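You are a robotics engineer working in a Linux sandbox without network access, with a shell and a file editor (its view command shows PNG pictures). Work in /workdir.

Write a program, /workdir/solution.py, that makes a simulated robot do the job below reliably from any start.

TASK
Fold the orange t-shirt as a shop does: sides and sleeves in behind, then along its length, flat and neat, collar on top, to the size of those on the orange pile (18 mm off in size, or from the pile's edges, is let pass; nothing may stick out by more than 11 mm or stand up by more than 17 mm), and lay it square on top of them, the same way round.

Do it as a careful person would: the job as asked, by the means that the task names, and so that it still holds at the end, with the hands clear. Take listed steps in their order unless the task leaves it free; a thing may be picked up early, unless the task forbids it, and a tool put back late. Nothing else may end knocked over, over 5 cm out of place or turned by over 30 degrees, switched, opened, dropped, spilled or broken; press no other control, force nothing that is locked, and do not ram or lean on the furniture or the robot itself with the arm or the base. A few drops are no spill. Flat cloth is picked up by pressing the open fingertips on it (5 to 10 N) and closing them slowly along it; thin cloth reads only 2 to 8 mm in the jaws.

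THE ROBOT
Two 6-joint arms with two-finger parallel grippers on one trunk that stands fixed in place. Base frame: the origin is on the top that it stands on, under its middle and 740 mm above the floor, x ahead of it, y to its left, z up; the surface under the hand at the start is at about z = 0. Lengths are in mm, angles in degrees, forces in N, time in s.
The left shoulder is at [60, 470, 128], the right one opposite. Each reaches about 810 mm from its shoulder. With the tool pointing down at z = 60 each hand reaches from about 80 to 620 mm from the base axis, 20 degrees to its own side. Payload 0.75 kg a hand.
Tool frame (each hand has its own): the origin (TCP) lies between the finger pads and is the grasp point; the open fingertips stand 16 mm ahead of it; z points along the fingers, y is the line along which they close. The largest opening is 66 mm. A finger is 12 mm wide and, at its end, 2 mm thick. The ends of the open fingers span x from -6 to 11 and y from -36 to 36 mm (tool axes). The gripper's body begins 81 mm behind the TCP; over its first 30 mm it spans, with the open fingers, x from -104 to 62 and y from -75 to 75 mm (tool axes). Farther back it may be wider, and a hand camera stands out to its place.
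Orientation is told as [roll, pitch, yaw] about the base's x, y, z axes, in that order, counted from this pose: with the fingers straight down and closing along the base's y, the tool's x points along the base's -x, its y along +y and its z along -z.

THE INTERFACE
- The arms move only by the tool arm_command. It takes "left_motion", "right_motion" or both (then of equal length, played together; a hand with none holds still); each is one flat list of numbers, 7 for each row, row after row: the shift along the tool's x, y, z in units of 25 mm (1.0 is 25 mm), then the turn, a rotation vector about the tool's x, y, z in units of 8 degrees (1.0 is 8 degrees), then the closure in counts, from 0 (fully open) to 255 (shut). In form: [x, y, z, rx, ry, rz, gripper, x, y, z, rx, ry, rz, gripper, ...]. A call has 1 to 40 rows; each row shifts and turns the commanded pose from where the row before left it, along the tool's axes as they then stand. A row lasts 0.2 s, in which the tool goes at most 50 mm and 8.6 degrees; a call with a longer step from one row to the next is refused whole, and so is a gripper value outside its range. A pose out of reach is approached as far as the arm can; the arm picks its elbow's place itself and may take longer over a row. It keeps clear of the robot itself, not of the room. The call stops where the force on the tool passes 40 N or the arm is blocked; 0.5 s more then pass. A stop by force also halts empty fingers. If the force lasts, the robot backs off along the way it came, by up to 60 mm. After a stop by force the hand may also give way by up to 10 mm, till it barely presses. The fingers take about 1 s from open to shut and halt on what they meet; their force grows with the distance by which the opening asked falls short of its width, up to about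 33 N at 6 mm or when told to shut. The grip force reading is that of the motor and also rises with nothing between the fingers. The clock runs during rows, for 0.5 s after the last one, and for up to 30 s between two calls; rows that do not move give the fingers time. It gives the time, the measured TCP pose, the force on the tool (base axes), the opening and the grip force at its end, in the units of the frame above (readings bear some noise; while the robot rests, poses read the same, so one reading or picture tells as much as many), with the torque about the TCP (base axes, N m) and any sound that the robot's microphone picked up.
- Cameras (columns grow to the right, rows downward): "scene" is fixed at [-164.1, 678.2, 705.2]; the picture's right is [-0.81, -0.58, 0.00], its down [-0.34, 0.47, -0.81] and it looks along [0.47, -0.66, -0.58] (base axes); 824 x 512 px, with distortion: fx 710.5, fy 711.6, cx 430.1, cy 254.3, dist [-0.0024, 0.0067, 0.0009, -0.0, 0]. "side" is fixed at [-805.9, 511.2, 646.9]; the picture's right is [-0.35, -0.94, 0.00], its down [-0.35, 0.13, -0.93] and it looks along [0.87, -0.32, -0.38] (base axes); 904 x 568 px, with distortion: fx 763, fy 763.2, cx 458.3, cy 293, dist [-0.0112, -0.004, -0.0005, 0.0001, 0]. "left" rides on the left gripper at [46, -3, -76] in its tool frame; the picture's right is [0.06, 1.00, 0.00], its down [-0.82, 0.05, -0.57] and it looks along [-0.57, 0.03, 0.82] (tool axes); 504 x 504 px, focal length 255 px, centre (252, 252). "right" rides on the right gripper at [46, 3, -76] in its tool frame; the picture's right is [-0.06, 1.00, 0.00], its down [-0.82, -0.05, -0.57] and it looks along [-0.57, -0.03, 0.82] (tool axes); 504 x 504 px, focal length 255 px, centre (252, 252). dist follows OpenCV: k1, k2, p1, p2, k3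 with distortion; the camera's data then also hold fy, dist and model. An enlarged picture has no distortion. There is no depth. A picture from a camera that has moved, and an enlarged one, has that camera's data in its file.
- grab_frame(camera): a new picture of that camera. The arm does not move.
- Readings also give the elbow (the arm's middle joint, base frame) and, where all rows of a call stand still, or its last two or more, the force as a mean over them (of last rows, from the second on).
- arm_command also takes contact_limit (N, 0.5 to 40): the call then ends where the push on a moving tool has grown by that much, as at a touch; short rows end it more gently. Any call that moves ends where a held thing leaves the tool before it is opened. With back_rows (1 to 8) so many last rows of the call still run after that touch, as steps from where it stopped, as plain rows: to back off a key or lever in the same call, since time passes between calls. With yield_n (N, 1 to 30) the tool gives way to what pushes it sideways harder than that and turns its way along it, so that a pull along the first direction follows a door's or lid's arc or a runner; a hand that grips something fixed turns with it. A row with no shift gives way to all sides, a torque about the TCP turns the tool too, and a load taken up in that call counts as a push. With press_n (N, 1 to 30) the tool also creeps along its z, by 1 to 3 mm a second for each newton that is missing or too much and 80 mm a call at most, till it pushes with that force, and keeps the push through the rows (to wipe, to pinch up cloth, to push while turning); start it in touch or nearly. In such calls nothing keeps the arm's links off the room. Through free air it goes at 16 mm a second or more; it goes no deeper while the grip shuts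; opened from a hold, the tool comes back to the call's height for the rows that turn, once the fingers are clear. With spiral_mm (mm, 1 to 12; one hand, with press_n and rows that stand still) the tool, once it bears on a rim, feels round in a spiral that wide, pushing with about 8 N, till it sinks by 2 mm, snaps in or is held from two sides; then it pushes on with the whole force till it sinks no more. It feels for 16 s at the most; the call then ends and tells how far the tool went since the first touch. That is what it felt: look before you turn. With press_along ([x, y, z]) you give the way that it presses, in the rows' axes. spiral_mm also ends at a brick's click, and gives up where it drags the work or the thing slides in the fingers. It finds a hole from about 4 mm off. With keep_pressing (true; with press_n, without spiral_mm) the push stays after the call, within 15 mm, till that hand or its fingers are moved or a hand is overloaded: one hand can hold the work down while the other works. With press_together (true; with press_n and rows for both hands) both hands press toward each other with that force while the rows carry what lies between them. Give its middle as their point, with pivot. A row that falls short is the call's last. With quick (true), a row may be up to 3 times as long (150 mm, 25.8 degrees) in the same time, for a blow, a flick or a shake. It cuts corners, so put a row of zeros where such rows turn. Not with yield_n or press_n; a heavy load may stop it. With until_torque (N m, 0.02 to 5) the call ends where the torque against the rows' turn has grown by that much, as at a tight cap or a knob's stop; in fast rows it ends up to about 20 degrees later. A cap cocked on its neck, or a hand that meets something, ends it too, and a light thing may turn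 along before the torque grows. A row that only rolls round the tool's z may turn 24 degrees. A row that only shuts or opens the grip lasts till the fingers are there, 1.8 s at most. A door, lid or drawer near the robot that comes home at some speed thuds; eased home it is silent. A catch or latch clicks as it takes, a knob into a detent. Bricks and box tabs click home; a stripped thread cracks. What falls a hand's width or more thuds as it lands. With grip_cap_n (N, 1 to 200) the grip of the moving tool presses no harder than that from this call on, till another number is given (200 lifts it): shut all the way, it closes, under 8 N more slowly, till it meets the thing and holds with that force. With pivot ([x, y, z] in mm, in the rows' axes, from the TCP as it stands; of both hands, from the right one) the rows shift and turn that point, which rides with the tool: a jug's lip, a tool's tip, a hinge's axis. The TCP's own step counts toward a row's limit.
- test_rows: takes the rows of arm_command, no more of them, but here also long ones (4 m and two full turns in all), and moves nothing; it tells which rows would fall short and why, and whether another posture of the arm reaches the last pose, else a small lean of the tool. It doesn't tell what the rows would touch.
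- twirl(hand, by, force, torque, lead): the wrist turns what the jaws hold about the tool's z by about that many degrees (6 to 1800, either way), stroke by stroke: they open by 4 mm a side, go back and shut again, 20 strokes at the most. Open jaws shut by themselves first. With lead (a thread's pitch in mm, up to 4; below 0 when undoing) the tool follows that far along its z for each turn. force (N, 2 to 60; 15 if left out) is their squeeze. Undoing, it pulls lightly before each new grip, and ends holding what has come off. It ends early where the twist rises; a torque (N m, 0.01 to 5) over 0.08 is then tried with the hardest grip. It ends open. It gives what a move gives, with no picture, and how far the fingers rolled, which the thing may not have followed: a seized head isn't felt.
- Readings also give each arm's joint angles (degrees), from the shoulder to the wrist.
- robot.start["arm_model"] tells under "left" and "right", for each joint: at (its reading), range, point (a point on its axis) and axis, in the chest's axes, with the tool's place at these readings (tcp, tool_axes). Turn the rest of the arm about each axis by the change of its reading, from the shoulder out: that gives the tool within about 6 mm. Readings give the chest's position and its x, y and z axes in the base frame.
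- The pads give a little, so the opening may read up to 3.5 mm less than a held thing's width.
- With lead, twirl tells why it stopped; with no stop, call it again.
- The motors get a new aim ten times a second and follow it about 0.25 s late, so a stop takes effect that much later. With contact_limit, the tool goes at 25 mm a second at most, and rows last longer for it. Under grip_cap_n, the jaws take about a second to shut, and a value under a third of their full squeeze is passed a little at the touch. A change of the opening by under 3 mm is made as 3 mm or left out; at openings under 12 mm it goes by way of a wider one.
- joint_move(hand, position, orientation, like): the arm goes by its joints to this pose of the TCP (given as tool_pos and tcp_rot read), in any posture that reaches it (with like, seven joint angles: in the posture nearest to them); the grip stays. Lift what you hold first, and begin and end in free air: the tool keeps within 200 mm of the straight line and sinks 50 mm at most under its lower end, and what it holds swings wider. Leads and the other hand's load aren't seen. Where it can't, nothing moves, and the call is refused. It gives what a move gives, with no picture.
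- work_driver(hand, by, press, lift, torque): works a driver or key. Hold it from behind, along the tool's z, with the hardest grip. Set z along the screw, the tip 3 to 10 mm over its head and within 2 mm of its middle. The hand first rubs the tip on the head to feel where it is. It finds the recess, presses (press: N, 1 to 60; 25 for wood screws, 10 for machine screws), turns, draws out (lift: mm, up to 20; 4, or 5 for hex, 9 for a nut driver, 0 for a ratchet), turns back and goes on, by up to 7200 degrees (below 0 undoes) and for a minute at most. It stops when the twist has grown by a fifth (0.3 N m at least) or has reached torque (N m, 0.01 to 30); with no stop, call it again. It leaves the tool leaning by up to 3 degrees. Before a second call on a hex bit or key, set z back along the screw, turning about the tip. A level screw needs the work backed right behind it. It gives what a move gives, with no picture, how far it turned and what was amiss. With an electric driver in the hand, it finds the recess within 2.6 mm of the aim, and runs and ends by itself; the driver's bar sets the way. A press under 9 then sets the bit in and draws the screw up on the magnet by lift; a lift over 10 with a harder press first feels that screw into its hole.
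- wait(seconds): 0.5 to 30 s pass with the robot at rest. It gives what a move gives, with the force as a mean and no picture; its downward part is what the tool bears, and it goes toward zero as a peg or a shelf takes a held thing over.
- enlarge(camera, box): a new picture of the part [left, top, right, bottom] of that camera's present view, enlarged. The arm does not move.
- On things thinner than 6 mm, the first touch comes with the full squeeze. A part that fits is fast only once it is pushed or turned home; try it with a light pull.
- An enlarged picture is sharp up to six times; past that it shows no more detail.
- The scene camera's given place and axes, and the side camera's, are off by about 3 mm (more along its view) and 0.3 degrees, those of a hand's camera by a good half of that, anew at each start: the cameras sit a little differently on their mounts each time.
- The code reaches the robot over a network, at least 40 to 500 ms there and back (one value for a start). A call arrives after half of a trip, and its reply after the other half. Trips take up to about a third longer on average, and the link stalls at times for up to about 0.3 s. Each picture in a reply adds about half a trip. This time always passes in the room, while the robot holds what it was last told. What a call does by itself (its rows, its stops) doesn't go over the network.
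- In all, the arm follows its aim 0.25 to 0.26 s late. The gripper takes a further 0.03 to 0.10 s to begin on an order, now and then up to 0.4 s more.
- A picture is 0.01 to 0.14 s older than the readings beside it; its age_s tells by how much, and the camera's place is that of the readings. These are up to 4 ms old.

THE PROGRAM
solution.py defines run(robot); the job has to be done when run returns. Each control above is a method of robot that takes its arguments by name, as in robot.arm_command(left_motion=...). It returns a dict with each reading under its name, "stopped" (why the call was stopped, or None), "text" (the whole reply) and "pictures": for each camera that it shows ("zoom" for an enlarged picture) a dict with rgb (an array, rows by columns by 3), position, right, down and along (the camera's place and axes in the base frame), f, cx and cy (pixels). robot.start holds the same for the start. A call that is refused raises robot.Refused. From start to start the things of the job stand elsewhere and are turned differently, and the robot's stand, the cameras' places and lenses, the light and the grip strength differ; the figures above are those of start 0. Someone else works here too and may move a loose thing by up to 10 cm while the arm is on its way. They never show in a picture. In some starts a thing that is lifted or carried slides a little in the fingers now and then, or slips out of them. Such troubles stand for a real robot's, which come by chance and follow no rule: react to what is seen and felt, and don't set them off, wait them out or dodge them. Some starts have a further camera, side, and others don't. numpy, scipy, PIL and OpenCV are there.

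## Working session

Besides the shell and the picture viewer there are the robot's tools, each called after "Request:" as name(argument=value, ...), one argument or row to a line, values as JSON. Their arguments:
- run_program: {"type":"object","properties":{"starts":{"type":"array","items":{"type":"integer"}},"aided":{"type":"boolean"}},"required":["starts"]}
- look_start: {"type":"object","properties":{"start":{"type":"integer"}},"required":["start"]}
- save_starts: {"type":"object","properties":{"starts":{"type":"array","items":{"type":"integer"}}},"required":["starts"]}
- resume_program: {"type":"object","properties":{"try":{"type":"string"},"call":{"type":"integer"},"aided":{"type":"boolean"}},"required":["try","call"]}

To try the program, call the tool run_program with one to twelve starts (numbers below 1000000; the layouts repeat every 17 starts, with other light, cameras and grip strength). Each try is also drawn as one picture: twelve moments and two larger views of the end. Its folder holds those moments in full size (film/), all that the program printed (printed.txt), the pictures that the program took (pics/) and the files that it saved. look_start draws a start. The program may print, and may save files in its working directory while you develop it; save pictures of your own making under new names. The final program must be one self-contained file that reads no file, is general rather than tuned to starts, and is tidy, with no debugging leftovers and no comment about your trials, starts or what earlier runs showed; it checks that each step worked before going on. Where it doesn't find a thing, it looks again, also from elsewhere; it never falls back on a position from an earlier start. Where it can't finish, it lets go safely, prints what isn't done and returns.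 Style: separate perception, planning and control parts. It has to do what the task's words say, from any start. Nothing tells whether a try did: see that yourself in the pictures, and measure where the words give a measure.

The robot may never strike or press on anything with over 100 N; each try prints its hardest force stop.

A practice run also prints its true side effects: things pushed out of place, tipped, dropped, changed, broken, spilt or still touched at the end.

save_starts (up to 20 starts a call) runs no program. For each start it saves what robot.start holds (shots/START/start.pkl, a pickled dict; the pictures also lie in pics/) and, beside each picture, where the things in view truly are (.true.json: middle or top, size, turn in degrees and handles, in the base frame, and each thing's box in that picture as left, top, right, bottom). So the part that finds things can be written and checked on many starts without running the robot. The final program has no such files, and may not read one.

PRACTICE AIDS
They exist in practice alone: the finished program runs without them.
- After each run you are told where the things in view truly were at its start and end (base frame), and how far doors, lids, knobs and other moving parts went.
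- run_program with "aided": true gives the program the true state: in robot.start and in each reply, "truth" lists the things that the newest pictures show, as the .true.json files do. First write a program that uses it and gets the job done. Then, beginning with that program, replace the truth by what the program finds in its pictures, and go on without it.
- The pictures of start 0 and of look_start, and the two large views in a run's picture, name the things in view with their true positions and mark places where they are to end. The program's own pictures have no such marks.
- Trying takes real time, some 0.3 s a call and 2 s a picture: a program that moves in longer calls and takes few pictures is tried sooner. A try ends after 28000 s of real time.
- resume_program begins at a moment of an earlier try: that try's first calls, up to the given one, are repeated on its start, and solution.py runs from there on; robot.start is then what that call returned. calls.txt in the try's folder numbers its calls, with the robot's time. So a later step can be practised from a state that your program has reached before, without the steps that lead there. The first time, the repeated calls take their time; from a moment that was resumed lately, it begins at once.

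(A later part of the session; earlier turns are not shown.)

```bash
cd /workdir; cat src/00_head* src/10_geometry* src/57_moves* src/70_rig*
```

```text
"""Spread a crumpled t-shirt, fold it as a shop does and lay it square on the pile.

Lengths are in mm and angles in degrees, in the robot's base frame; the table is z = 0.
The parts are: geometry, perception, planning, control, and the job that ties them together.
"""
import itertools
from dataclasses import dataclass, replace
from functools import cache
from typing import NamedTuple

import cv2
import numpy as np
from scipy import ndimage
from scipy.spatial import cKDTree
from scipy.spatial.transform import Rotation

HANDS = ("left", "right")
SIDE = {"left": 1.0, "right": -1.0}
OTHER = {"left": "right", "right": "left"}
UP = np.array([0.0, 0.0, 1.0])


class Trouble(Exception):
    """A step could not be done."""


# =============================================================================
# Geometry
# =============================================================================

SHOULDER = {"left": np.array([60.0, 470.0, 128.0]), "right": np.array([60.0, -470.0, 128.0])}
UPPER_ARM, FOREARM, HAND_LENGTH, ARM_KINK = 305.9, 300.0, 200.0, 11.31
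JOINT_LOW = np.array([-74.0, -98.0, 24.0, -165.0, 8.0, -168.0])
JOINT_HIGH = np.array([74.0, 66.0, 165.0, 165.0, 120.0, 168.0])
TIP = 16.0                                   # the fingertips stand this far ahead of the TCP
TOOL_DOWN = np.diag([-1.0, 1.0, -1.0])


def norm(v):
    return np.linalg.norm(v, axis=-1)


def dot(a, b):
    return np.sum(a * b, -1)


def unit(v):
    v = np.asarray(v, float)
    return v / np.maximum(norm(v), 1e-9)[..., None]


def heading(degrees):
    angle = np.radians(degrees)
    return np.stack([np.cos(angle), np.sin(angle)], -1)


def bearing(v):
    v = np.asarray(v, float)
    return np.degrees(np.arctan2(v[..., 1], v[..., 0]))


def wrap(degrees):
    return (degrees + 180.0) % 360.0 - 180.0


def left_of(v):
    return np.stack([-v[..., 1], v[..., 0]], -1)


def at_height(xy, z):
    xy = np.asarray(xy, float)
    return np.concatenate([xy[..., :2], np.broadcast_to(z, xy.shape[:-1])[..., None]], -1)


def turn(axis, degrees):
    """Rotation matrices about the x (0), y (1) or z (2) axis."""
    angle = np.radians(np.asarray(degrees, float))
    i, j = (axis + 1) % 3, (axis + 2) % 3
    matrix = np.zeros(angle.shape + (3, 3))
    matrix[..., axis, axis] = 1.0
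    matrix[..., i, i] = matrix[..., j, j] = np.cos(angle)
    matrix[..., j, i] = np.sin(angle)
    matrix[..., i, j] = -np.sin(angle)
    return matrix


def from_rotvec(degrees):
    return Rotation.from_rotvec(np.radians(degrees)).as_matrix()


def to_rotvec(matrix):
    return np.degrees(Rotation.from_matrix(matrix).as_rotvec())


def tool_axes(pointing, closing):
    """Tool axes (as columns) with the fingers along `pointing`, closing along `closing`."""
    z = unit(pointing)
    y = unit(closing - z * np.sum(z * closing, -1, keepdims=True))
    z = np.broadcast_to(z, y.shape)
    return np.stack([np.cross(y, z), y, z], -1)


def arm_points(hand, joints):
    """Elbow, wrist, TCP and tool axes for these joint angles."""
    q = np.moveaxis(np.asarray(joints, float), -1, 0)
    base = turn(2, q[0])
    elbow = SHOULDER[hand] + UPPER_ARM * (base @ turn(1, q[1] + ARM_KINK))[..., 2]
    forearm = base @ turn(1, q[1] + q[2])
    wrist = elbow + FOREARM * forearm[..., 2]
    axes = forearm @ turn(2, q[3]) @ turn(1, q[4]) @ turn(2, q[5])
    return elbow, wrist, wrist + HAND_LENGTH * axes[..., 2], axes


def forward(hand, joints):
    return arm_points(hand, joints)[2:]


def inverse(hand, tcp, axes):
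    """Joint angles for a tool pose, elbow up; out of reach the elbow comes out straight."""
    wrist = tcp - HAND_LENGTH * axes[..., 2] - SHOULDER[hand]
    reach = np.clip(norm(wrist), 20.0, UPPER_ARM + FOREARM)
    slope = np.degrees(np.arctan2(norm(wrist[..., :2]), wrist[..., 2]))

    def corner(near, far):
        cosine = (near ** 2 + reach ** 2 - far ** 2) / (2 * near * reach)
        return np.degrees(np.arccos(np.clip(cosine, -1, 1)))

    upper, lower = slope - corner(UPPER_ARM, FOREARM), slope + corner(FOREARM, UPPER_ARM)
    swing = bearing(wrist)
    m = np.swapaxes(turn(2, swing) @ turn(1, lower), -1, -2) @ axes
    return np.stack([swing, upper - ARM_KINK, lower - upper + ARM_KINK,
                     np.degrees(np.arctan2(m[..., 1, 2], m[..., 0, 2])),
                     np.degrees(np.arccos(np.clip(m[..., 2, 2], -1, 1))),
                     np.degrees(np.arctan2(m[..., 2, 1], -m[..., 2, 0]))], -1)


def nearest_joints(hand, tcp, axes):
    """Joint angles that come as near to a tool pose as the arm can."""
    wrist = tcp - HAND_LENGTH * axes[..., 2] - SHOULDER[hand]
    excess = np.maximum(norm(wrist) - (UPPER_ARM + FOREARM - 3.0), 0.0)
    return np.clip(inverse(hand, tcp - unit(wrist) * excess[..., None], axes), JOINT_LOW - 2.0, JOINT_HIGH + 2.0)


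def joint_slack(joints):
    """How far the tightest joint is from its end; negative where the pose can't be had."""
    return np.minimum(joints - JOINT_LOW, JOINT_HIGH - joints).min(-1)


def ease(share):
    share = np.clip(share, 0.0, 1.0)
    return share * share * (3 - 2 * share)


def depth_inside(polygon, points):
    """Signed distance of points from the sides of a convex, anticlockwise polygon."""
    inward = left_of(unit(np.roll(polygon, -1, 0) - polygon))
    return (np.asarray(points)[..., :2] @ inward.T - np.sum(polygon * inward, -1)).min(-1)


def resample(line, count):
    """Evenly spaced points along a polyline."""
    line = np.asarray(line, float)
    run = np.r_[0.0, np.cumsum(norm(np.diff(line, axis=0)))]
    stops = np.linspace(0.0, run[-1], count)
    return np.column_stack([np.interp(stops, run, column) for column in line.T])


def spots_around(points, margin, z=0.0, step=45.0):
    """A raster of spots that covers these places and a margin round them."""
    points = np.asarray(points, float).reshape(-1, np.shape(points)[-1])[:, :2]
    low, high = points.min(0) - margin, points.max(0) + margin
    spots = np.mgrid[low[0]:high[0] + step:step, low[1]:high[1] + step:step].reshape(2, -1).T
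    return at_height(spots[cKDTree(points).query(spots)[0] <= margin], z)


@dataclass
class Box:
    """A rectangle on the table; `ahead` is the unit vector along its length."""
    centre: np.ndarray
    ahead: np.ndarray
    length: float
    width: float

    def point(self, along, across):
        along, across = np.asarray(along, float), np.asarray(across, float)
        return self.centre + along[..., None] * self.ahead + across[..., None] * left_of(self.ahead)

    def axes(self):
        return np.array([self.ahead, left_of(self.ahead)])

    def local(self, points):
        return (np.asarray(points)[..., :2] - self.centre) @ self.axes().T

    def corners(self, margin=0.0):
        return self.point(np.array([1, -1, -1, 1]) * (self.length / 2 + margin),
                          np.array([1, 1, -1, -1]) * (self.width / 2 + margin))


    def covering(self, step=50.0):
        """A raster of places on the rectangle."""
        along, across = (np.linspace(-size / 2, size / 2, int(size / step) + 2) for size in (self.length, self.width))
        return self.point(*np.meshgrid(along, across)).reshape(-1, 2)

    def gap(self, other):
        """The room between two rectangles, or between arrays of them; negative where they overlap."""
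        gaps = []
        for axis in (self.ahead, left_of(self.ahead), other.ahead, left_of(other.ahead)):
            spans = (np.abs(dot(box.ahead, axis)) * box.length + np.abs(dot(left_of(box.ahead), axis)) * box.width
                     for box in (self, other))
            gaps.append(np.abs(dot(other.centre - self.centre, axis)) - sum(spans) / 2)
        return np.max(gaps, 0)

    def offset_from(self, other):
        """The distance between two rectangles' middles, and the angle from the other to this one."""
        return norm(self.centre - other.centre), wrap(bearing(self.ahead) - bearing(other.ahead))


# =============================================================================
# Planning: whole moves
# =============================================================================

def end_lean(way, degrees, count, over=7):
    """The tilts wished for along a route at whose end the fingers point back along the cloth."""
    return -np.outer(ease((np.arange(count) - (count - 1.0 - over)) / (over - 1.0)), degrees * way)


def plan_lay(grasp, hand, middle, ahead, kind, floor=0.0, peels=(None,)):
    """Paths that take the shirt up and draw it out till the hands are either side of `middle`; None if the arms can't."""
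    hold, axes = grasp.hold, np.array([ahead, left_of(ahead)])
    span, line = norm(grasp.points[0] - grasp.points[1]), hold.grips[0] - hold.grips[1]
    arm = unit(line) @ axes * (span / 2 + V[kind + '_taut'] + (hold is BY_HEM) * np.clip(norm(line) - span, 0.0, 16.0) / 2)
    ends = {hand: at_height(middle + arm, floor + V[kind + '_z']), OTHER[hand]: at_height(middle - arm, floor + V[kind + '_z'])}
    for run_up, peel in itertools.product((V[kind + '_run'], 15.0), peels):
        routes, turns = laying_routes(grasp.tips(hand), ends, hold.way @ axes, hold.depth, run_up, floor, peel)
        paths, cost = plan_pinch_and_carry(grasp.pinches(hand), routes, turns, end_lean(hold.way @ axes, V[kind + '_lean'], len(turns)))
        trace("lay plan", kind, run_up, cost, turns[-1])
        if cost < AWKWARD:
            return paths
    return None


def plan_lay_in_frame(grasp, hand, goal):
    kind = 'sleeve' if grasp.hold is BY_SLEEVES else 'hem' if grasp.hold is BY_HEM else 'side'
    return plan_lay(grasp, hand, goal.point(*grasp.hold.grips.mean(0) - 6.0 * grasp.hold.way), goal.ahead, kind)


def plan_tuck(grasp, hand, strip):
    """Paths that fold a side in where the shirt lies; None if the arms can't."""
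    way = grasp.hold.way @ strip.axes()
    routes = tucking_routes(grasp.tips(hand), way)
    paths, cost = plan_pinch_and_carry(grasp.pinches(hand), routes, 0.0, end_lean(way, V['side_lean'], len(routes[hand])))
    trace("tuck plan", cost)
    return paths if cost < AWKWARD else None


def plan_stacking(grasp, hand, strip, pile):
    """Paths that lift the strip by its waist and lay it, doubled, on the pile; None if the arms can't."""
    middle = pile.point(-PACKET_LENGTH / 2 + V['waist_end'], 0.0)
    peels = [part * BY_WAIST.depth * strip.ahead for part in (V['peel'], 0.4, 0.0)]
    return plan_lay(grasp, hand, middle, pile.ahead, 'waist', PILE_HEIGHT, peels)


def sliding_path(tips, spins, leans):
    axes = leaned(heading(spins) * leans[:, None], spins)
    return Path(tips - TIP * axes[..., 2], axes)


def plan_drag(pile, goal, height, count=13):
    """The hand and the path that slide the pile to the goal under the open fingertips; None if there is no way."""
    shift, leans, best = goal.centre - pile.centre, np.arange(-45.0, 46.0, 3.75), (np.inf,)
    for hand, grip, spin in itertools.product(HANDS, np.mgrid[-70:71:35.0, -60:61:30.0].reshape(2, -1).T, np.arange(0.0, 360.0, 22.5)):
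        tips = at_height(np.linspace(0.0, shift, count) + pile.point(*grip), height)
        costs = pinch_cost(hand, tips[:, None], np.full((count, len(leans)), spin), np.tile(leans, (count, 1)))
        lead = grip @ pile.axes() - 25.0 * unit(shift)
        cost = costs.min(1).max() + (dot(lead, unit(shift)) / 50.0) ** 2 + (dot(lead, left_of(unit(shift))) / 25.0) ** 2
        if cost < best[0]:
            lean = ndimage.gaussian_filter1d(leans[costs.argmin(1)], 1.0, mode="nearest")
            best = cost, hand, sliding_path(tips, np.full(count, spin), lean)
    trace("drag plan", best[0], pile.local(goal.centre))
    return best[1:] or None


def pushing_track(pile, push, run, twist, count=25):
    """For a push that moves and turns the pile by so much: the fingertips' places and bearings, and the pile's places."""
    way, facing, touch = (vector @ pile.axes() for vector in push)
    touch = touch - left_of(way) * np.clip(PILE_GYRATION ** 2 * np.radians(twist) / run, -45.0, 45.0)
    share = np.r_[0.0, np.linspace(0.0, 1.0, count)]
    centres = pile.centre + np.outer(share, run * way)
    tips = centres + turn(2, share * twist)[:, :2, :2] @ touch
    tips[0] -= PUSH_GAP * facing
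    return tips, bearing(facing) + share * twist, centres


def plan_push(way_home, pile):
    """The hand and the path of the best push towards home, and where it leaves the pile; None if no push helps."""
    best = (way_home.effort(pile.centre) - 0.3,)
    for push, run in itertools.product(PUSHES, np.arange(15.0, 400.0, 7.5)):
        rest = way_home.effort(pile.centre + run * push.way @ pile.axes()) + run / 1000.0
        if rest >= best[0]:
            continue
        twist = np.clip(way_home.home.offset_from(pile)[1], -0.25 * run, 0.25 * run) * (0.0 in push.way)
        tips, facings, centres = pushing_track(pile, push, run, twist)
        if way_home.cramped(centres[3:]).any():
            continue
        for hand, flip in itertools.product(HANDS, (1, -1)):
            spins, costs = pushing_costs(hand, flip, tips, facings)
            if costs.min(1).max() < 5.0 and rest + costs.min(1).max() / 10.0 < best[0]:
                leans = flip * ndimage.gaussian_filter1d(PUSH_LEANS[costs.argmin(1)], 1.5, mode="nearest")
                best = rest + costs.min(1).max() / 10.0, hand, sliding_path(at_height(tips, PUSH_HEIGHT), spins, leans), centres[-1]
    trace("push plan", way_home.effort(pile.centre), best[0], *best[1:2], pile.local(way_home.home.centre), *[pile.local(c) for c in best[3:]])
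    return best[1:] or None

# =============================================================================
# Control
# =============================================================================

OPEN, SHUT = 0, 255
FULL_OPENING = 66.0


def closure_for(opening):
    return int(round(255 * (1 - opening / FULL_OPENING)))


class Rig:
    """The two arms and the cameras, in true (calibrated) coordinates."""

    def __init__(self, robot):
        self.robot = robot
        self.reading = robot.start
        self.calibration = Calibration(robot.start)
        self.aim = {hand: read_pose(robot.start, hand) for hand in HANDS}
        self.closure = {hand: closure_for(min(self.gap(hand), FULL_OPENING)) for hand in HANDS}

    def gap(self, hand):
        return self.reading[hand + "_finger_gap"]

    def lift(self, hand):
        """The upward force on a hand."""
        return self.reading[hand + "_wrist_force"][2]

    def joints(self, hand):
        return inverse(hand, *read_pose(self.reading, hand)) + self.calibration.joint_offsets(hand)

    def pose(self, hand):
        return forward(hand, self.joints(hand))

    def target(self, hand):
        """The pose that the hand was last told to take."""
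        return forward(hand, inverse(hand, *self.aim[hand]) + self.calibration.joint_offsets(hand))

    def tip(self, hand):
        tcp, axes = self.pose(hand)
        return tcp + TIP * axes[:, 2]

    def look(self, camera):
        return View(camera, self.robot.grab_frame(camera=camera)["pictures"][camera], self.calibration)

    def zoom(self, camera, box):
        reply = self.robot.enlarge(camera=camera, box=[int(edge) for edge in box])
        return View(camera, reply["pictures"]["zoom"], self.calibration)

    def send(self, rows, **options):
        """Play rows (shift, turn and closure for each hand); returns whether all of them were done."""
        motions = {hand + "_motion": np.round(np.asarray(part, float) / [25, 25, 25, 8, 8, 8, 1], 5).ravel().tolist()
                   for hand, part in rows.items()}
        self.reading = self.robot.arm_command(**motions, **options)
        done = not self.reading["stopped"] and "out of reach" not in self.reading["text"]
        for hand, part in rows.items():
            tcp, axes = self.aim[hand]
            for row in np.asarray(part, float):
                tcp, axes = tcp + axes @ row[:3], axes @ from_rotvec(row[3:6])
            self.closure[hand] = int(part[-1][6])
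            self.aim[hand] = (tcp, axes) if done and "press_n" not in options else read_pose(self.reading, hand)
        return done

    def follow(self, paths, speed=45.0, turning=8.0, closure=None, rest=0, **options):
        """Move the hands together along their paths, at most `speed` mm and `turning` degrees a row."""
        count = max(len(path.tcp) for path in paths.values())
        paths = {hand: path.stretched(count) for hand, path in paths.items()}
        effort = np.max([path.effort(speed, turning) for path in paths.values()], 0)
        effort = np.r_[0.0, np.cumsum(effort + 1e-6)]
        steps = np.ones(int(np.ceil(effort[-1] + 0.8 * (effort[-1] > 1.2))))
        steps[[0, -1]] = 0.6
        index = np.interp(np.cumsum(steps) / steps.sum() * effort[-1], effort, np.arange(count))
        rows = {}
        for hand, path in paths.items():
            told = self._as_told(hand, path.at(np.r_[index, [count - 1.0] * rest]))
            grip = np.full(len(told), (closure or {}).get(hand, self.closure[hand]))
            rows[hand] = np.column_stack([told, grip])
        longest = max(max(norm(part[:, :3]).max() / 50.0, norm(part[:, 3:6]).max() / 8.6) for part in rows.values())
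        if longest > 0.995:
            options["quick"] = True
        return all(self.send({hand: part[first:first + 40] for hand, part in rows.items()}, **options)
                   for first in range(0, len(index) + rest, 40))

    def _as_told(self, hand, path):
        """The steps, in the tool's own axes, that make the true hand pass through these poses."""
        joints = nearest_joints(hand, path.tcp, path.axes) - self.calibration.joint_offsets(hand)
        joints = nearest_joints(hand, *forward(hand, joints))
        told = straight_path(self.aim[hand]) + Path(*forward(hand, joints))
        before = np.swapaxes(told.axes[:-1], 1, 2)
        return np.column_stack([np.einsum("nij,nj->ni", before, np.diff(told.tcp, axis=0)),
                                to_rotvec(before @ told.axes[1:])])

    def travel(self, goals, closure=None, rest=0):
        """Move empty hands through the air to these poses, one after the other if they would meet."""
        paths = {hand: free_path(hand, self.target(hand), goal, floor=110.0) for hand, goal in goals.items()}
        turns = [list(paths)]
        if len(paths) == 2:
            spheres = {hand: arm_spheres(hand, path.tcp, path.axes) for hand, path in paths.items()}
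            if arms_gap(*spheres.values())[3:-3].min() < 5.0:
                first = max(paths, key=lambda hand: min(arms_gap(spheres[hand], spheres[OTHER[hand]][0]).min(),
                                                        arms_gap(spheres[hand][-1], spheres[OTHER[hand]]).min()))
                turns = [[first], [OTHER[first]]]
        return all([self.follow({hand: paths[hand] for hand in hands}, speed=70.0, turning=16.0, closure=closure, rest=rest)
                    for hands in turns])

    def shift(self, shifts, **options):
        """Move the hands by these vectors without turning them."""
        paths = {}
        for hand, vector in shifts.items():
            tcp, axes = self.target(hand)
            paths[hand] = straight_path((tcp, axes), (tcp + vector, axes))
        return self.follow(paths, **options)

    def fingers(self, closures, rows=4):
        """Open or shut the fingers over so many rows, in which the hands all but stand still."""
        steps = np.tile([0.0, 0.0, -0.15, 0.0, 0.0, 0.0], (rows + 1, 1))
        share = np.minimum(np.arange(1, rows + 2) / rows, 1.0)
        return self.send({hand: np.column_stack([steps, np.round(self.closure[hand] + share * (goal - self.closure[hand]))])
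                          for hand, goal in closures.items()})
```

```bash
cd /workdir; cat src/40_shirt* src/45_folded* src/52_routes*
```

```text
# =============================================================================
# Perception: the shirt's shape
# =============================================================================

# One half of the flat shirt, as (along, across) from its middle; `along` runs towards the collar.
HEM_CORNER, ARMPIT, CUFF = np.array([-242.0, 168.0]), np.array([34.0, 168.0]), np.array([24.0, 207.0])
SLEEVE_TIP, SHOULDER_END, NECK_POINT = np.array([116.0, 265.0]), np.array([194.0, 149.0]), np.array([242.0, 56.0])
HALF_PATTERN = np.array([HEM_CORNER, ARMPIT, CUFF, SLEEVE_TIP, SHOULDER_END, NECK_POINT, (231.0, 32.0), (227.0, 10.0)])
DISC_ALONG = 115.0
SHIRT_LENGTH = NECK_POINT[0] - HEM_CORNER[0]


def both_halves(half):
    """A closed, anticlockwise polygon from its left half, given from the hem up."""
    return np.vstack([half * [1, -1], half[::-1]])


def mirrored(point, side):
    return np.asarray(point) * [1, side]


class Outline:
    """Evenly spaced points round an anticlockwise polygon, with their outward normals."""
    STEP = 4.0

    def __init__(self, polygon):
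        ring = np.vstack([polygon, polygon[:1]])
        self.points = resample(ring, max(int(norm(np.diff(ring, axis=0)).sum() / self.STEP), 12))[:-1]
        self.normals = -left_of(unit(np.roll(self.points, -2, 0) - np.roll(self.points, 2, 0)))

    @classmethod
    def of(cls, top, mask=None):
        """The outline of the cloth in a top view; `real` tells where its edge was seen."""
        mask = top.mask if mask is None else mask
        contour = max(cv2.findContours(mask.astype(np.uint8), cv2.RETR_EXTERNAL, cv2.CHAIN_APPROX_NONE)[0], key=len)
        polygon = ndimage.gaussian_filter1d(top.grid.to_table(contour[:, 0]), 1.0, axis=0, mode="wrap")
        outline = cls(polygon if cv2.contourArea(polygon.astype(np.float32), True) > 0 else polygon[::-1])
        outline.points += outline.normals * top.grid.step / 2
        outline.real = top.grid.sample(top.seen, outline.points + 7 * outline.normals) > 0.5
        return outline

    def sharpness(self, reach=24.0):
        """By how many degrees the outline turns round each point, and the direction in which that corner points."""
        steps = int(reach / self.STEP)
        before = unit(self.points - np.roll(self.points, steps, 0))
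        after = unit(np.roll(self.points, -steps, 0) - self.points)
        return wrap(bearing(after) - bearing(before)), -left_of(unit(before + after))


PATTERN_POLYGON = both_halves(HALF_PATTERN)
PATTERN = Outline(PATTERN_POLYGON)
_along, _across = PATTERN.points.T
PARTS = {"whole": np.ones(len(_along), bool), "collar": (_along > SHOULDER_END[0]) & (np.abs(_across) < 130)}
for _side in (1, -1):
    PARTS["half", _side] = _side * _across > -NECK_POINT[1] - 5
    PARTS["shoulder", _side] = PARTS["half", _side] & (_along > CUFF[0] - 1)


class PatternMatcher:
    """Lays the pattern of the flat shirt, or a part of it, on an outline."""

    def __init__(self, top):
        self.outline = Outline.of(top)
        self.points, self.normals = self.outline.points[self.outline.real], self.outline.normals[self.outline.real]
        self.tree = cKDTree(np.hstack([self.points, 22.0 * self.normals]))

    def nearest(self, frame, part):
        """For the pattern's points: their places, the outline's like points, and how far off these are."""
        places, normals = frame.point(*PATTERN.points[part].T), PATTERN.normals[part] @ frame.axes()
        distance, index = self.tree.query(np.hstack([places, 22.0 * normals]))
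        return places, index, distance

    def support(self, frame, part, tolerance=9.0):
        """The share of a part of the pattern that the outline follows."""
        return np.mean(self.nearest(frame, PARTS[part])[2] < tolerance)

    def refine(self, frame, part):
        for scale in (14, 10, 8, 6, 5, 5):
            places, index, distance = self.nearest(frame, PARTS[part])
            weight = 1 / (1 + (distance / scale) ** 2)
            normals, lever = self.normals[index], left_of(places - frame.centre) / 200.0
            slopes = np.column_stack([normals, np.sum(normals * lever, 1)]) * weight[:, None]
            misses = np.sum((self.points[index] - places) * normals, 1) * weight
            step = np.linalg.solve(slopes.T @ slopes + 0.05 * np.eye(3), slopes.T @ misses)
            frame = shirt_frame(frame.centre + step[:2], bearing(frame.ahead) + np.degrees(step[2] / 200.0))
        return frame

    def guesses(self, part, count=10):
        """Places of the pattern that many pairs of like edges vote for."""
        model, facing = PATTERN.points[PARTS[part]][::2], bearing(PATTERN.normals[PARTS[part]][::2])
        middle = model.mean(0)
        grid = Grid(self.points.min(0) - 300, self.points.max(0) + 300, 8.0)
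        peaks = []
        for angle in np.arange(0.0, 360.0, 4.0):
            axes = shirt_frame(np.zeros(2), angle).axes()
            seen, known = np.nonzero(np.abs(wrap(bearing(self.normals)[:, None] - facing - angle)) < 14)
            column, row = np.round(grid.to_pixels(self.points[seen] - (model[known] - middle) @ axes)).astype(int).T
            keep = (np.minimum(row, column) >= 0) & (row < grid.shape[0]) & (column < grid.shape[1])
            votes = np.bincount(row[keep] * grid.shape[1] + column[keep], minlength=np.prod(grid.shape))
            votes = cv2.GaussianBlur(votes.reshape(grid.shape).astype(np.float32), (0, 0), 0.9)
            best = np.unravel_index(votes.argmax(), grid.shape)
            peaks.append((votes[best], shirt_frame(grid.to_table(best[::-1]) - middle @ axes, angle)))
        chosen = []
        for _, frame in sorted(peaks, key=lambda peak: -peak[0]):
            if all(frame.ahead @ other.ahead < 0.985 for other in chosen):
                chosen.append(frame)
        return chosen[:count]

    def fit(self, part):
        """The place of the shirt that suits a part of its pattern best."""
        frames = [self.refine(frame, part) for frame in self.guesses(part)]
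        return max(frames, key=lambda frame: self.support(frame, part) + 0.5 * self.support(frame, "whole"))

    def sleeve_tip(self, frame, side):
        """The end of a sleeve on the outline, whether it lies flat or crumpled; None if it is missing."""
        offsets = frame.local(self.points) * [1, side] - SLEEVE_TIP
        near = (norm(offsets) < 125.0) & (offsets[:, 0] > -75.0)
        if not near.any():
            return None
        return self.points[near][(offsets[near] @ [0.1, 1.0] - 0.2 * norm(offsets[near])).argmax()]


def shirt_frame(centre, angle):
    return Box(centre, heading(angle), SHIRT_LENGTH, 2 * HEM_CORNER[1])


def fingers_fit(top, wanted, closing, opening, reach=45.0):
    """The place nearest to the wanted one where both open fingertips come down on the cloth."""
    depth = ndimage.distance_transform_edt(top.mask) * top.grid.step - top.grid.step / 2
    offsets = np.mgrid[-reach:reach + 1:1.5, -reach:reach + 1:1.5].reshape(2, -1).T
    along = heading(closing)
    ends = np.array([way * opening / 2 * along + aside * left_of(along) for way in (1, -1) for aside in (-5.0, 5.0)])
    inside = top.grid.sample(depth, wanted + offsets[:, None] + ends).min(1)
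    return at_height(wanted + offsets[(norm(offsets) + 12.0 * np.maximum(2.5 - inside, 0)).argmin()], 0.0)


def find_collar(matcher):
    """The shirt's frame as its collar or a shoulder shows it, and whether the collar lies flat; None in a heap."""
    needs = {"collar": (8.0, 0.85), ("shoulder", 1): (10.0, 0.78), ("shoulder", -1): (10.0, 0.78)}
    best = 0.0, None, False
    for anchor in PARTS:
        frame = matcher.fit(anchor)
        own = {part: matcher.refine(frame, part) for part in needs}
        flat = [part for part, (tolerance, share) in needs.items() if matcher.support(own[part], part, tolerance) > share]
        if flat:
            frame = own[flat[0]]
            score = matcher.support(frame, "whole", 16.0) + 0.1 * len(flat)
            if score > best[0] and np.mean(depth_inside(frame.corners(110.0), matcher.points) > 0) > 0.97:
                best = score, frame, "collar" in flat
    return best[1:]


def find_hems(outline):
    """Frames for the straight edges between two square corners that could be the hem, the likeliest first."""
    points, count = outline.points, len(outline.points)
    sharp = outline.sharpness(32.0)[0]
    corners = np.nonzero((sharp > 48.0) & (sharp == ndimage.maximum_filter1d(sharp, 13, mode="wrap")) & outline.real)[0]
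    found = []
    for first, last in itertools.permutations(corners, 2):
        width = norm(points[last] - points[first])
        if 255.0 < width < 352.0:
            ahead = left_of(unit(points[last] - points[first]))
            frame = Box((points[first] + points[last]) / 2 - HEM_CORNER[0] * ahead, ahead, SHIRT_LENGTH, width)
            edge = frame.local(points[(first + np.arange((last - first) % count)) % count])[:, 0] - HEM_CORNER[0]
            sides = np.array([points[(first - 28) % count] - points[first], points[(last + 28) % count] - points[last]])
            slant = np.abs(wrap(bearing(sides) - bearing(ahead))).max()
            if np.abs(edge).max() < 26.0 and slant < 30.0 and frame.local(points)[:, 0].max() > 45.0:
                found.append((np.abs(edge).mean() + slant / 3 + abs(width - 2 * HEM_CORNER[1]) / 6, frame))
    return [frame for _, frame in sorted(found, key=lambda option: option[0])]


def face_up(top, frame, presumed):
    """Whether the print shows where it would on a shirt that lies so with its front up; as presumed if none shows."""
    printed = top.grid.morph(top.mask, cv2.MORPH_ERODE, 5) & ~top.orange
    offset = frame.local(top.grid.points()[printed]) - [DISC_ALONG, 0.0]
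    if len(offset) * top.grid.step ** 2 < 200:
        return presumed
    on_disc = norm(offset) < DISC_RADIUS + 25
    on_text = (np.abs(offset + [TEXT_BELOW_DISC, 0.0]) < np.array(TEXT_SIZE) / 2 + 14).all(1)
    return on_text.sum() * top.grid.step ** 2 > 300 and np.sum(on_disc | on_text) > 0.7 * len(offset)


class Sighting:
    """What a top view shows of the unfolded shirt: frames for its collar end and its hem, where these are found."""

    def __init__(self, top, presumed_up=False):
        self.top, self.matcher = top, PatternMatcher(top)
        self.collar, collar_flat = find_collar(self.matcher)
        hems = [hem for hem in find_hems(self.matcher.outline) if self.collar is None or self.agree(hem, 90.0, 35.0)]
        self.hem = hems[0] if hems else None
        self.face_up = any(face_up(top, frame, presumed_up and not collar_flat) for frame in (self.hem, self.collar) if frame)
        self.flat = bool(collar_flat and self.hem and self.agree(self.hem, 58.0, 14.0) and self.hem.width > V['flat_hem'])

    def agree(self, hem, distance, angle):
        return (np.abs(hem.offset_from(self.collar)) < [distance, angle]).all()


# =============================================================================
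# Perception: the shirt while it is being folded
# =============================================================================

def straight_edge(outline, frame, side):
    """The line that the outline follows along one side of a frame: offset, slope, and how far it strays; None if unseen."""
    along, across = (frame.local(outline.points) * [1, side]).T
    on_edge = outline.real & (side * outline.normals @ left_of(frame.ahead) > 0.7) & (along > -215) & (along < 190) & (across > 30)
    if on_edge.sum() < 50:
        return None
    along, across, weight = along[on_edge], across[on_edge], np.ones(on_edge.sum())
    for _ in range(5):
        slope, offset = np.polyfit(along, across, 1, w=weight)
        misses = across - offset - slope * along
        weight = 1 / np.sqrt(1 + (misses / 3.0) ** 2)
    return offset, slope, np.percentile(np.abs(misses), 97)


def cloth_ends(top, frame, across):
    """How far along a frame the cloth begins and ends, at this distance from its middle line."""
    along = np.arange(-320.0, 321.0)
    covered = top.grid.sample(top.mask, frame.point(along[:, None], across + np.linspace(-10.0, 10.0, 5))).mean(1) > 0.5
    return along[covered][[0, -1]] if covered.any() else np.zeros(2)


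def centred(top, strip):
    """The strip, slid along till it ends at the cloth's neck points, with the length that the cloth has."""
    hem, neck = np.mean([cloth_ends(top, strip, side * NECK_POINT[1]) for side in (1, -1)], 0) + [0.0, 3.0]
    return replace(strip, centre=strip.point(neck - NECK_POINT[0], 0.0), length=neck - hem)


def print_offset(top, frame):
    """How far the printed disc is from where it belongs in a frame, in the frame's axes; None if it isn't seen whole."""
    near = norm(top.grid.points() - frame.point(DISC_ALONG, 0.0)) < 130.0
    disc, score = find_disc(top.rgb * near[..., None], top.grid)
    return frame.local(disc) - [DISC_ALONG, 0.0] if score > 0.5 else None


def measure_half_folded(top, expected, side, width):
    """The strip of this width that begins at the crease of a shirt with one side folded in; None if that fold is amiss."""
    crease = straight_edge(Outline.of(top), expected, side)
    if crease is None:
        return None
    offset, slope, strays = crease
    angle = bearing(expected.ahead) + side * np.degrees(np.arctan(slope))
    strip = centred(top, Box(expected.point(0.0, side * (offset - width / 2)), heading(angle), SHIRT_LENGTH, width))
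    disc = print_offset(top, strip)
    hem, shoulder = cloth_ends(top, strip, -side * width / 2)
    trace("half", offset, np.degrees(slope), strays, strip.length, disc, hem, shoulder)
    if disc is None or norm(disc) > V['disc_tol'] or strays > V['stray_tol'] or abs(strip.length - SHIRT_LENGTH) > V['length_tol'] or shoulder - hem < 395.0:
        return None
    return strip


def measure_strip(top, expected):
    """The strip that is left with both sides folded in; None if it isn't straight, even and of the right size."""
    outline = Outline.of(top)
    edges = [straight_edge(outline, expected, side) for side in (1, -1)]
    if None in edges:
        return None
    (left, left_slope, left_strays), (right, right_slope, right_strays) = edges
    angle = bearing(expected.ahead) + np.degrees(np.arctan((left_slope - right_slope) / 2))
    strip = centred(top, Box(expected.point(0.0, (left - right) / 2), heading(angle), SHIRT_LENGTH, left + right))
    taper = abs(left_slope + right_slope) * SHIRT_LENGTH / 2
    disc = print_offset(top, strip)
    trace("strip", strip.length, strip.width, taper, left_strays, right_strays, disc)
    if (disc is None or norm(disc) > V['disc_tol'] or max(left_strays, right_strays) > V['stray_tol']
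            or abs(strip.length - SHIRT_LENGTH) > V['length_tol'] or abs(strip.width - expected.width) + taper > V['width_tol']):
        return None
    return strip

# =============================================================================
# Planning: where to hold the shirt, and the fingertips' routes
# =============================================================================

OPENING = 33.0                               # of the fingers, for a pinch
SIDE_ALLOWANCE = 9.0                         # a fold comes to lie so far outside the pinches that made it
TAUT = 4.0                                   # each hand draws so much outward to keep the cloth between them straight


@dataclass(frozen=True, eq=False)
class Hold:
    """Two places in the pattern by which the shirt is taken up, and how it is laid down from them."""
    grips: np.ndarray
    way: np.ndarray                          # the direction in which the hands draw it out
    depth: float                             # how far it hangs down
    closing: float                           # the fingers close along this bearing in the pattern ...
    leeway: float                            # ... give or take so much


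def pair(along, across):
    return np.array([(along, across), (along, -across)])


CREASE = PACKET_WIDTH / 2 - SIDE_ALLOWANCE
BY_SLEEVES = Hold(pair(111.0, 236.0), np.array([1.0, 0.0]), 353.0, 0.0, 75.0)
BY_HEM = Hold(pair(-221.0, 153.0), np.array([-1.0, 0.0]), 463.0, 0.0, 30.0)
BY_SIDE = {side: Hold(mirrored([(203.0, CREASE), (-230.0, CREASE)], side), np.array([0.0, side]),
                      SLEEVE_TIP[1] + CREASE, 90.0, 15.0) for side in (1, -1)}
BY_WAIST = Hold(pair(-5.0, 58.0), np.array([-1.0, 0.0]), 247.0, 0.0, 15.0)
FLAP_DEPTH = SLEEVE_TIP[1] - CREASE


@dataclass
class Grasp:
    """Where a hold's grips lie on the table, and the bearing along which the fingers close there."""
    hold: Hold
    points: np.ndarray
    closing: float
    face_up: bool                            # how the shirt should lie after it is laid by this grasp

    def pinches(self, hand):
        """The pinches for both hands, when `hand` takes the first grip."""
        return {who: Pinch(point, self.closing, self.hold.leeway) for who, point in zip((hand, OTHER[hand]), self.points)}

    def tips(self, hand):
        return dict(zip((hand, OTHER[hand]), self.points))

    def turned_over(self):
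        return replace(self, points=self.points[::-1], face_up=not self.face_up)


def grasp_at(top, hold, frame, places, face_up=True):
    closing = bearing(frame.ahead) + hold.closing
    return Grasp(hold, np.array([fingers_fit(top, place, closing, OPENING) for place in places]), closing, face_up)


def spreading_grasps(seen):
    """The grasps that bring the shirt nearer to lying flat with its front up."""
    grasps = []
    if seen.hem:
        along, across = BY_HEM.grips[0]
        hem = grasp_at(seen.top, BY_HEM, seen.hem, seen.hem.point(*pair(along, across + seen.hem.width / 2 - HEM_CORNER[1]).T),
                       seen.face_up)
        grasps.append(hem if seen.face_up else hem.turned_over())
    tips = [seen.matcher.sleeve_tip(seen.collar, side) for side in (1, -1)] if seen.collar else [None]
    if all(tip is not None for tip in tips):
        inward = (BY_SLEEVES.grips - pair(*SLEEVE_TIP)) @ seen.collar.axes()
        sleeves = grasp_at(seen.top, BY_SLEEVES, seen.collar, tips + inward, seen.face_up)
        grasps += [sleeves, sleeves.turned_over()]
    return grasps


def strip_to_be(seen):
    """The part of a flat shirt that is left when its sides are folded in."""
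    collar, hem = seen.collar.point(NECK_POINT[0], 0.0), seen.hem.point(HEM_CORNER[0], 0.0)
    return Box(collar - NECK_POINT[0] * unit(collar - hem), unit(collar - hem), SHIRT_LENGTH, PACKET_WIDTH)


def side_grasp(top, strip, side, allowance):
    """The grasp along the crease that is still to be made on this side of a strip."""
    hold = BY_SIDE[side]
    across = side * (strip.width / 2 - allowance)
    hem, shoulder = cloth_ends(top, strip, across)
    return grasp_at(top, hold, strip, strip.point([shoulder - V['shoulder_in'], hem + V['hem_in']], [across, across]))


def waist_grasp(top, strip):
    return grasp_at(top, BY_WAIST, strip, strip.point(*pair(V['waist'], V['waist_w']).T))


def laying_routes(tips, ends, way, depth, run_up, floor=0.0, peel=None, lift=14, descent=10):
    """Routes that lift the cloth till it hangs free, then draw it along `way` while they lower it to `ends`.

    With `peel` the hands first rise to the full height while they go along that vector.
    Returns the routes, and how far the line between the hands has turned at each of their points.
    """
    hands, way = list(tips), at_height(way, 0.0)
    first, last = np.array([tips[hand] for hand in hands]), np.array([ends[hand] for hand in hands])
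    start, end = first.mean(0), last.mean(0)
    first_arm, last_arm = first[0] - start, last[0] - end
    top = at_height(end - way * (depth + run_up), floor + depth + V['clear'])
    share = np.linspace(0.0, 1.0, lift + 1)
    if peel is None:
        rising = start + (top - start) * np.column_stack([share, share, np.sin(share * np.pi / 2)])
        turning = ease(share * 1.15)
    else:
        peeled = at_height(start[:2] + peel, depth)
        rising = np.vstack([np.linspace(start, peeled, lift // 2 + 1),
                            peeled + (top - peeled) * np.column_stack([share, share, ease(2.5 * share)])[2::2]])
        turning = np.r_[np.zeros(lift // 2 + 1), ease(share[2::2])]
    middle = np.vstack([rising, np.linspace(top, end, descent + 1)[1:]])
    facing = SIDE[hands[0]] * 90.0
    turn_by = (wrap(bearing(last_arm) - facing) - wrap(bearing(first_arm) - facing)) * (len(hands) - 1)
    turns = np.r_[turning, np.ones(descent)] * turn_by
    settled = ease(np.arange(len(middle)) / 5.0)
    length = norm(first_arm[:2]) + settled * (norm(last_arm[:2]) - norm(first_arm[:2]))
    arms = at_height(heading(bearing(first_arm) + turns) * length[:, None], first_arm[2] + settled * (last_arm[2] - first_arm[2]))
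    return {hand: middle + sign * arms for hand, sign in zip(hands, (1, -1))}, turns


def tucking_routes(tips, way, count=8):
    """Routes that lift a crease till the flap beyond it hangs free, and lay it back with the flap underneath."""
    middle, routes = np.mean(list(tips.values()), 0), {}
    for hand, tip in tips.items():
        taut = tip + TAUT * unit(tip - middle)
        top = taut + at_height(-way * V['tuck_in'], V['tuck_up'])
        routes[hand] = np.vstack([np.linspace(tip, top, count + 1), np.linspace(top, taut + at_height(way * V['tuck_out'], V['side_z']), count + 1)[1:]])
    return routes
```

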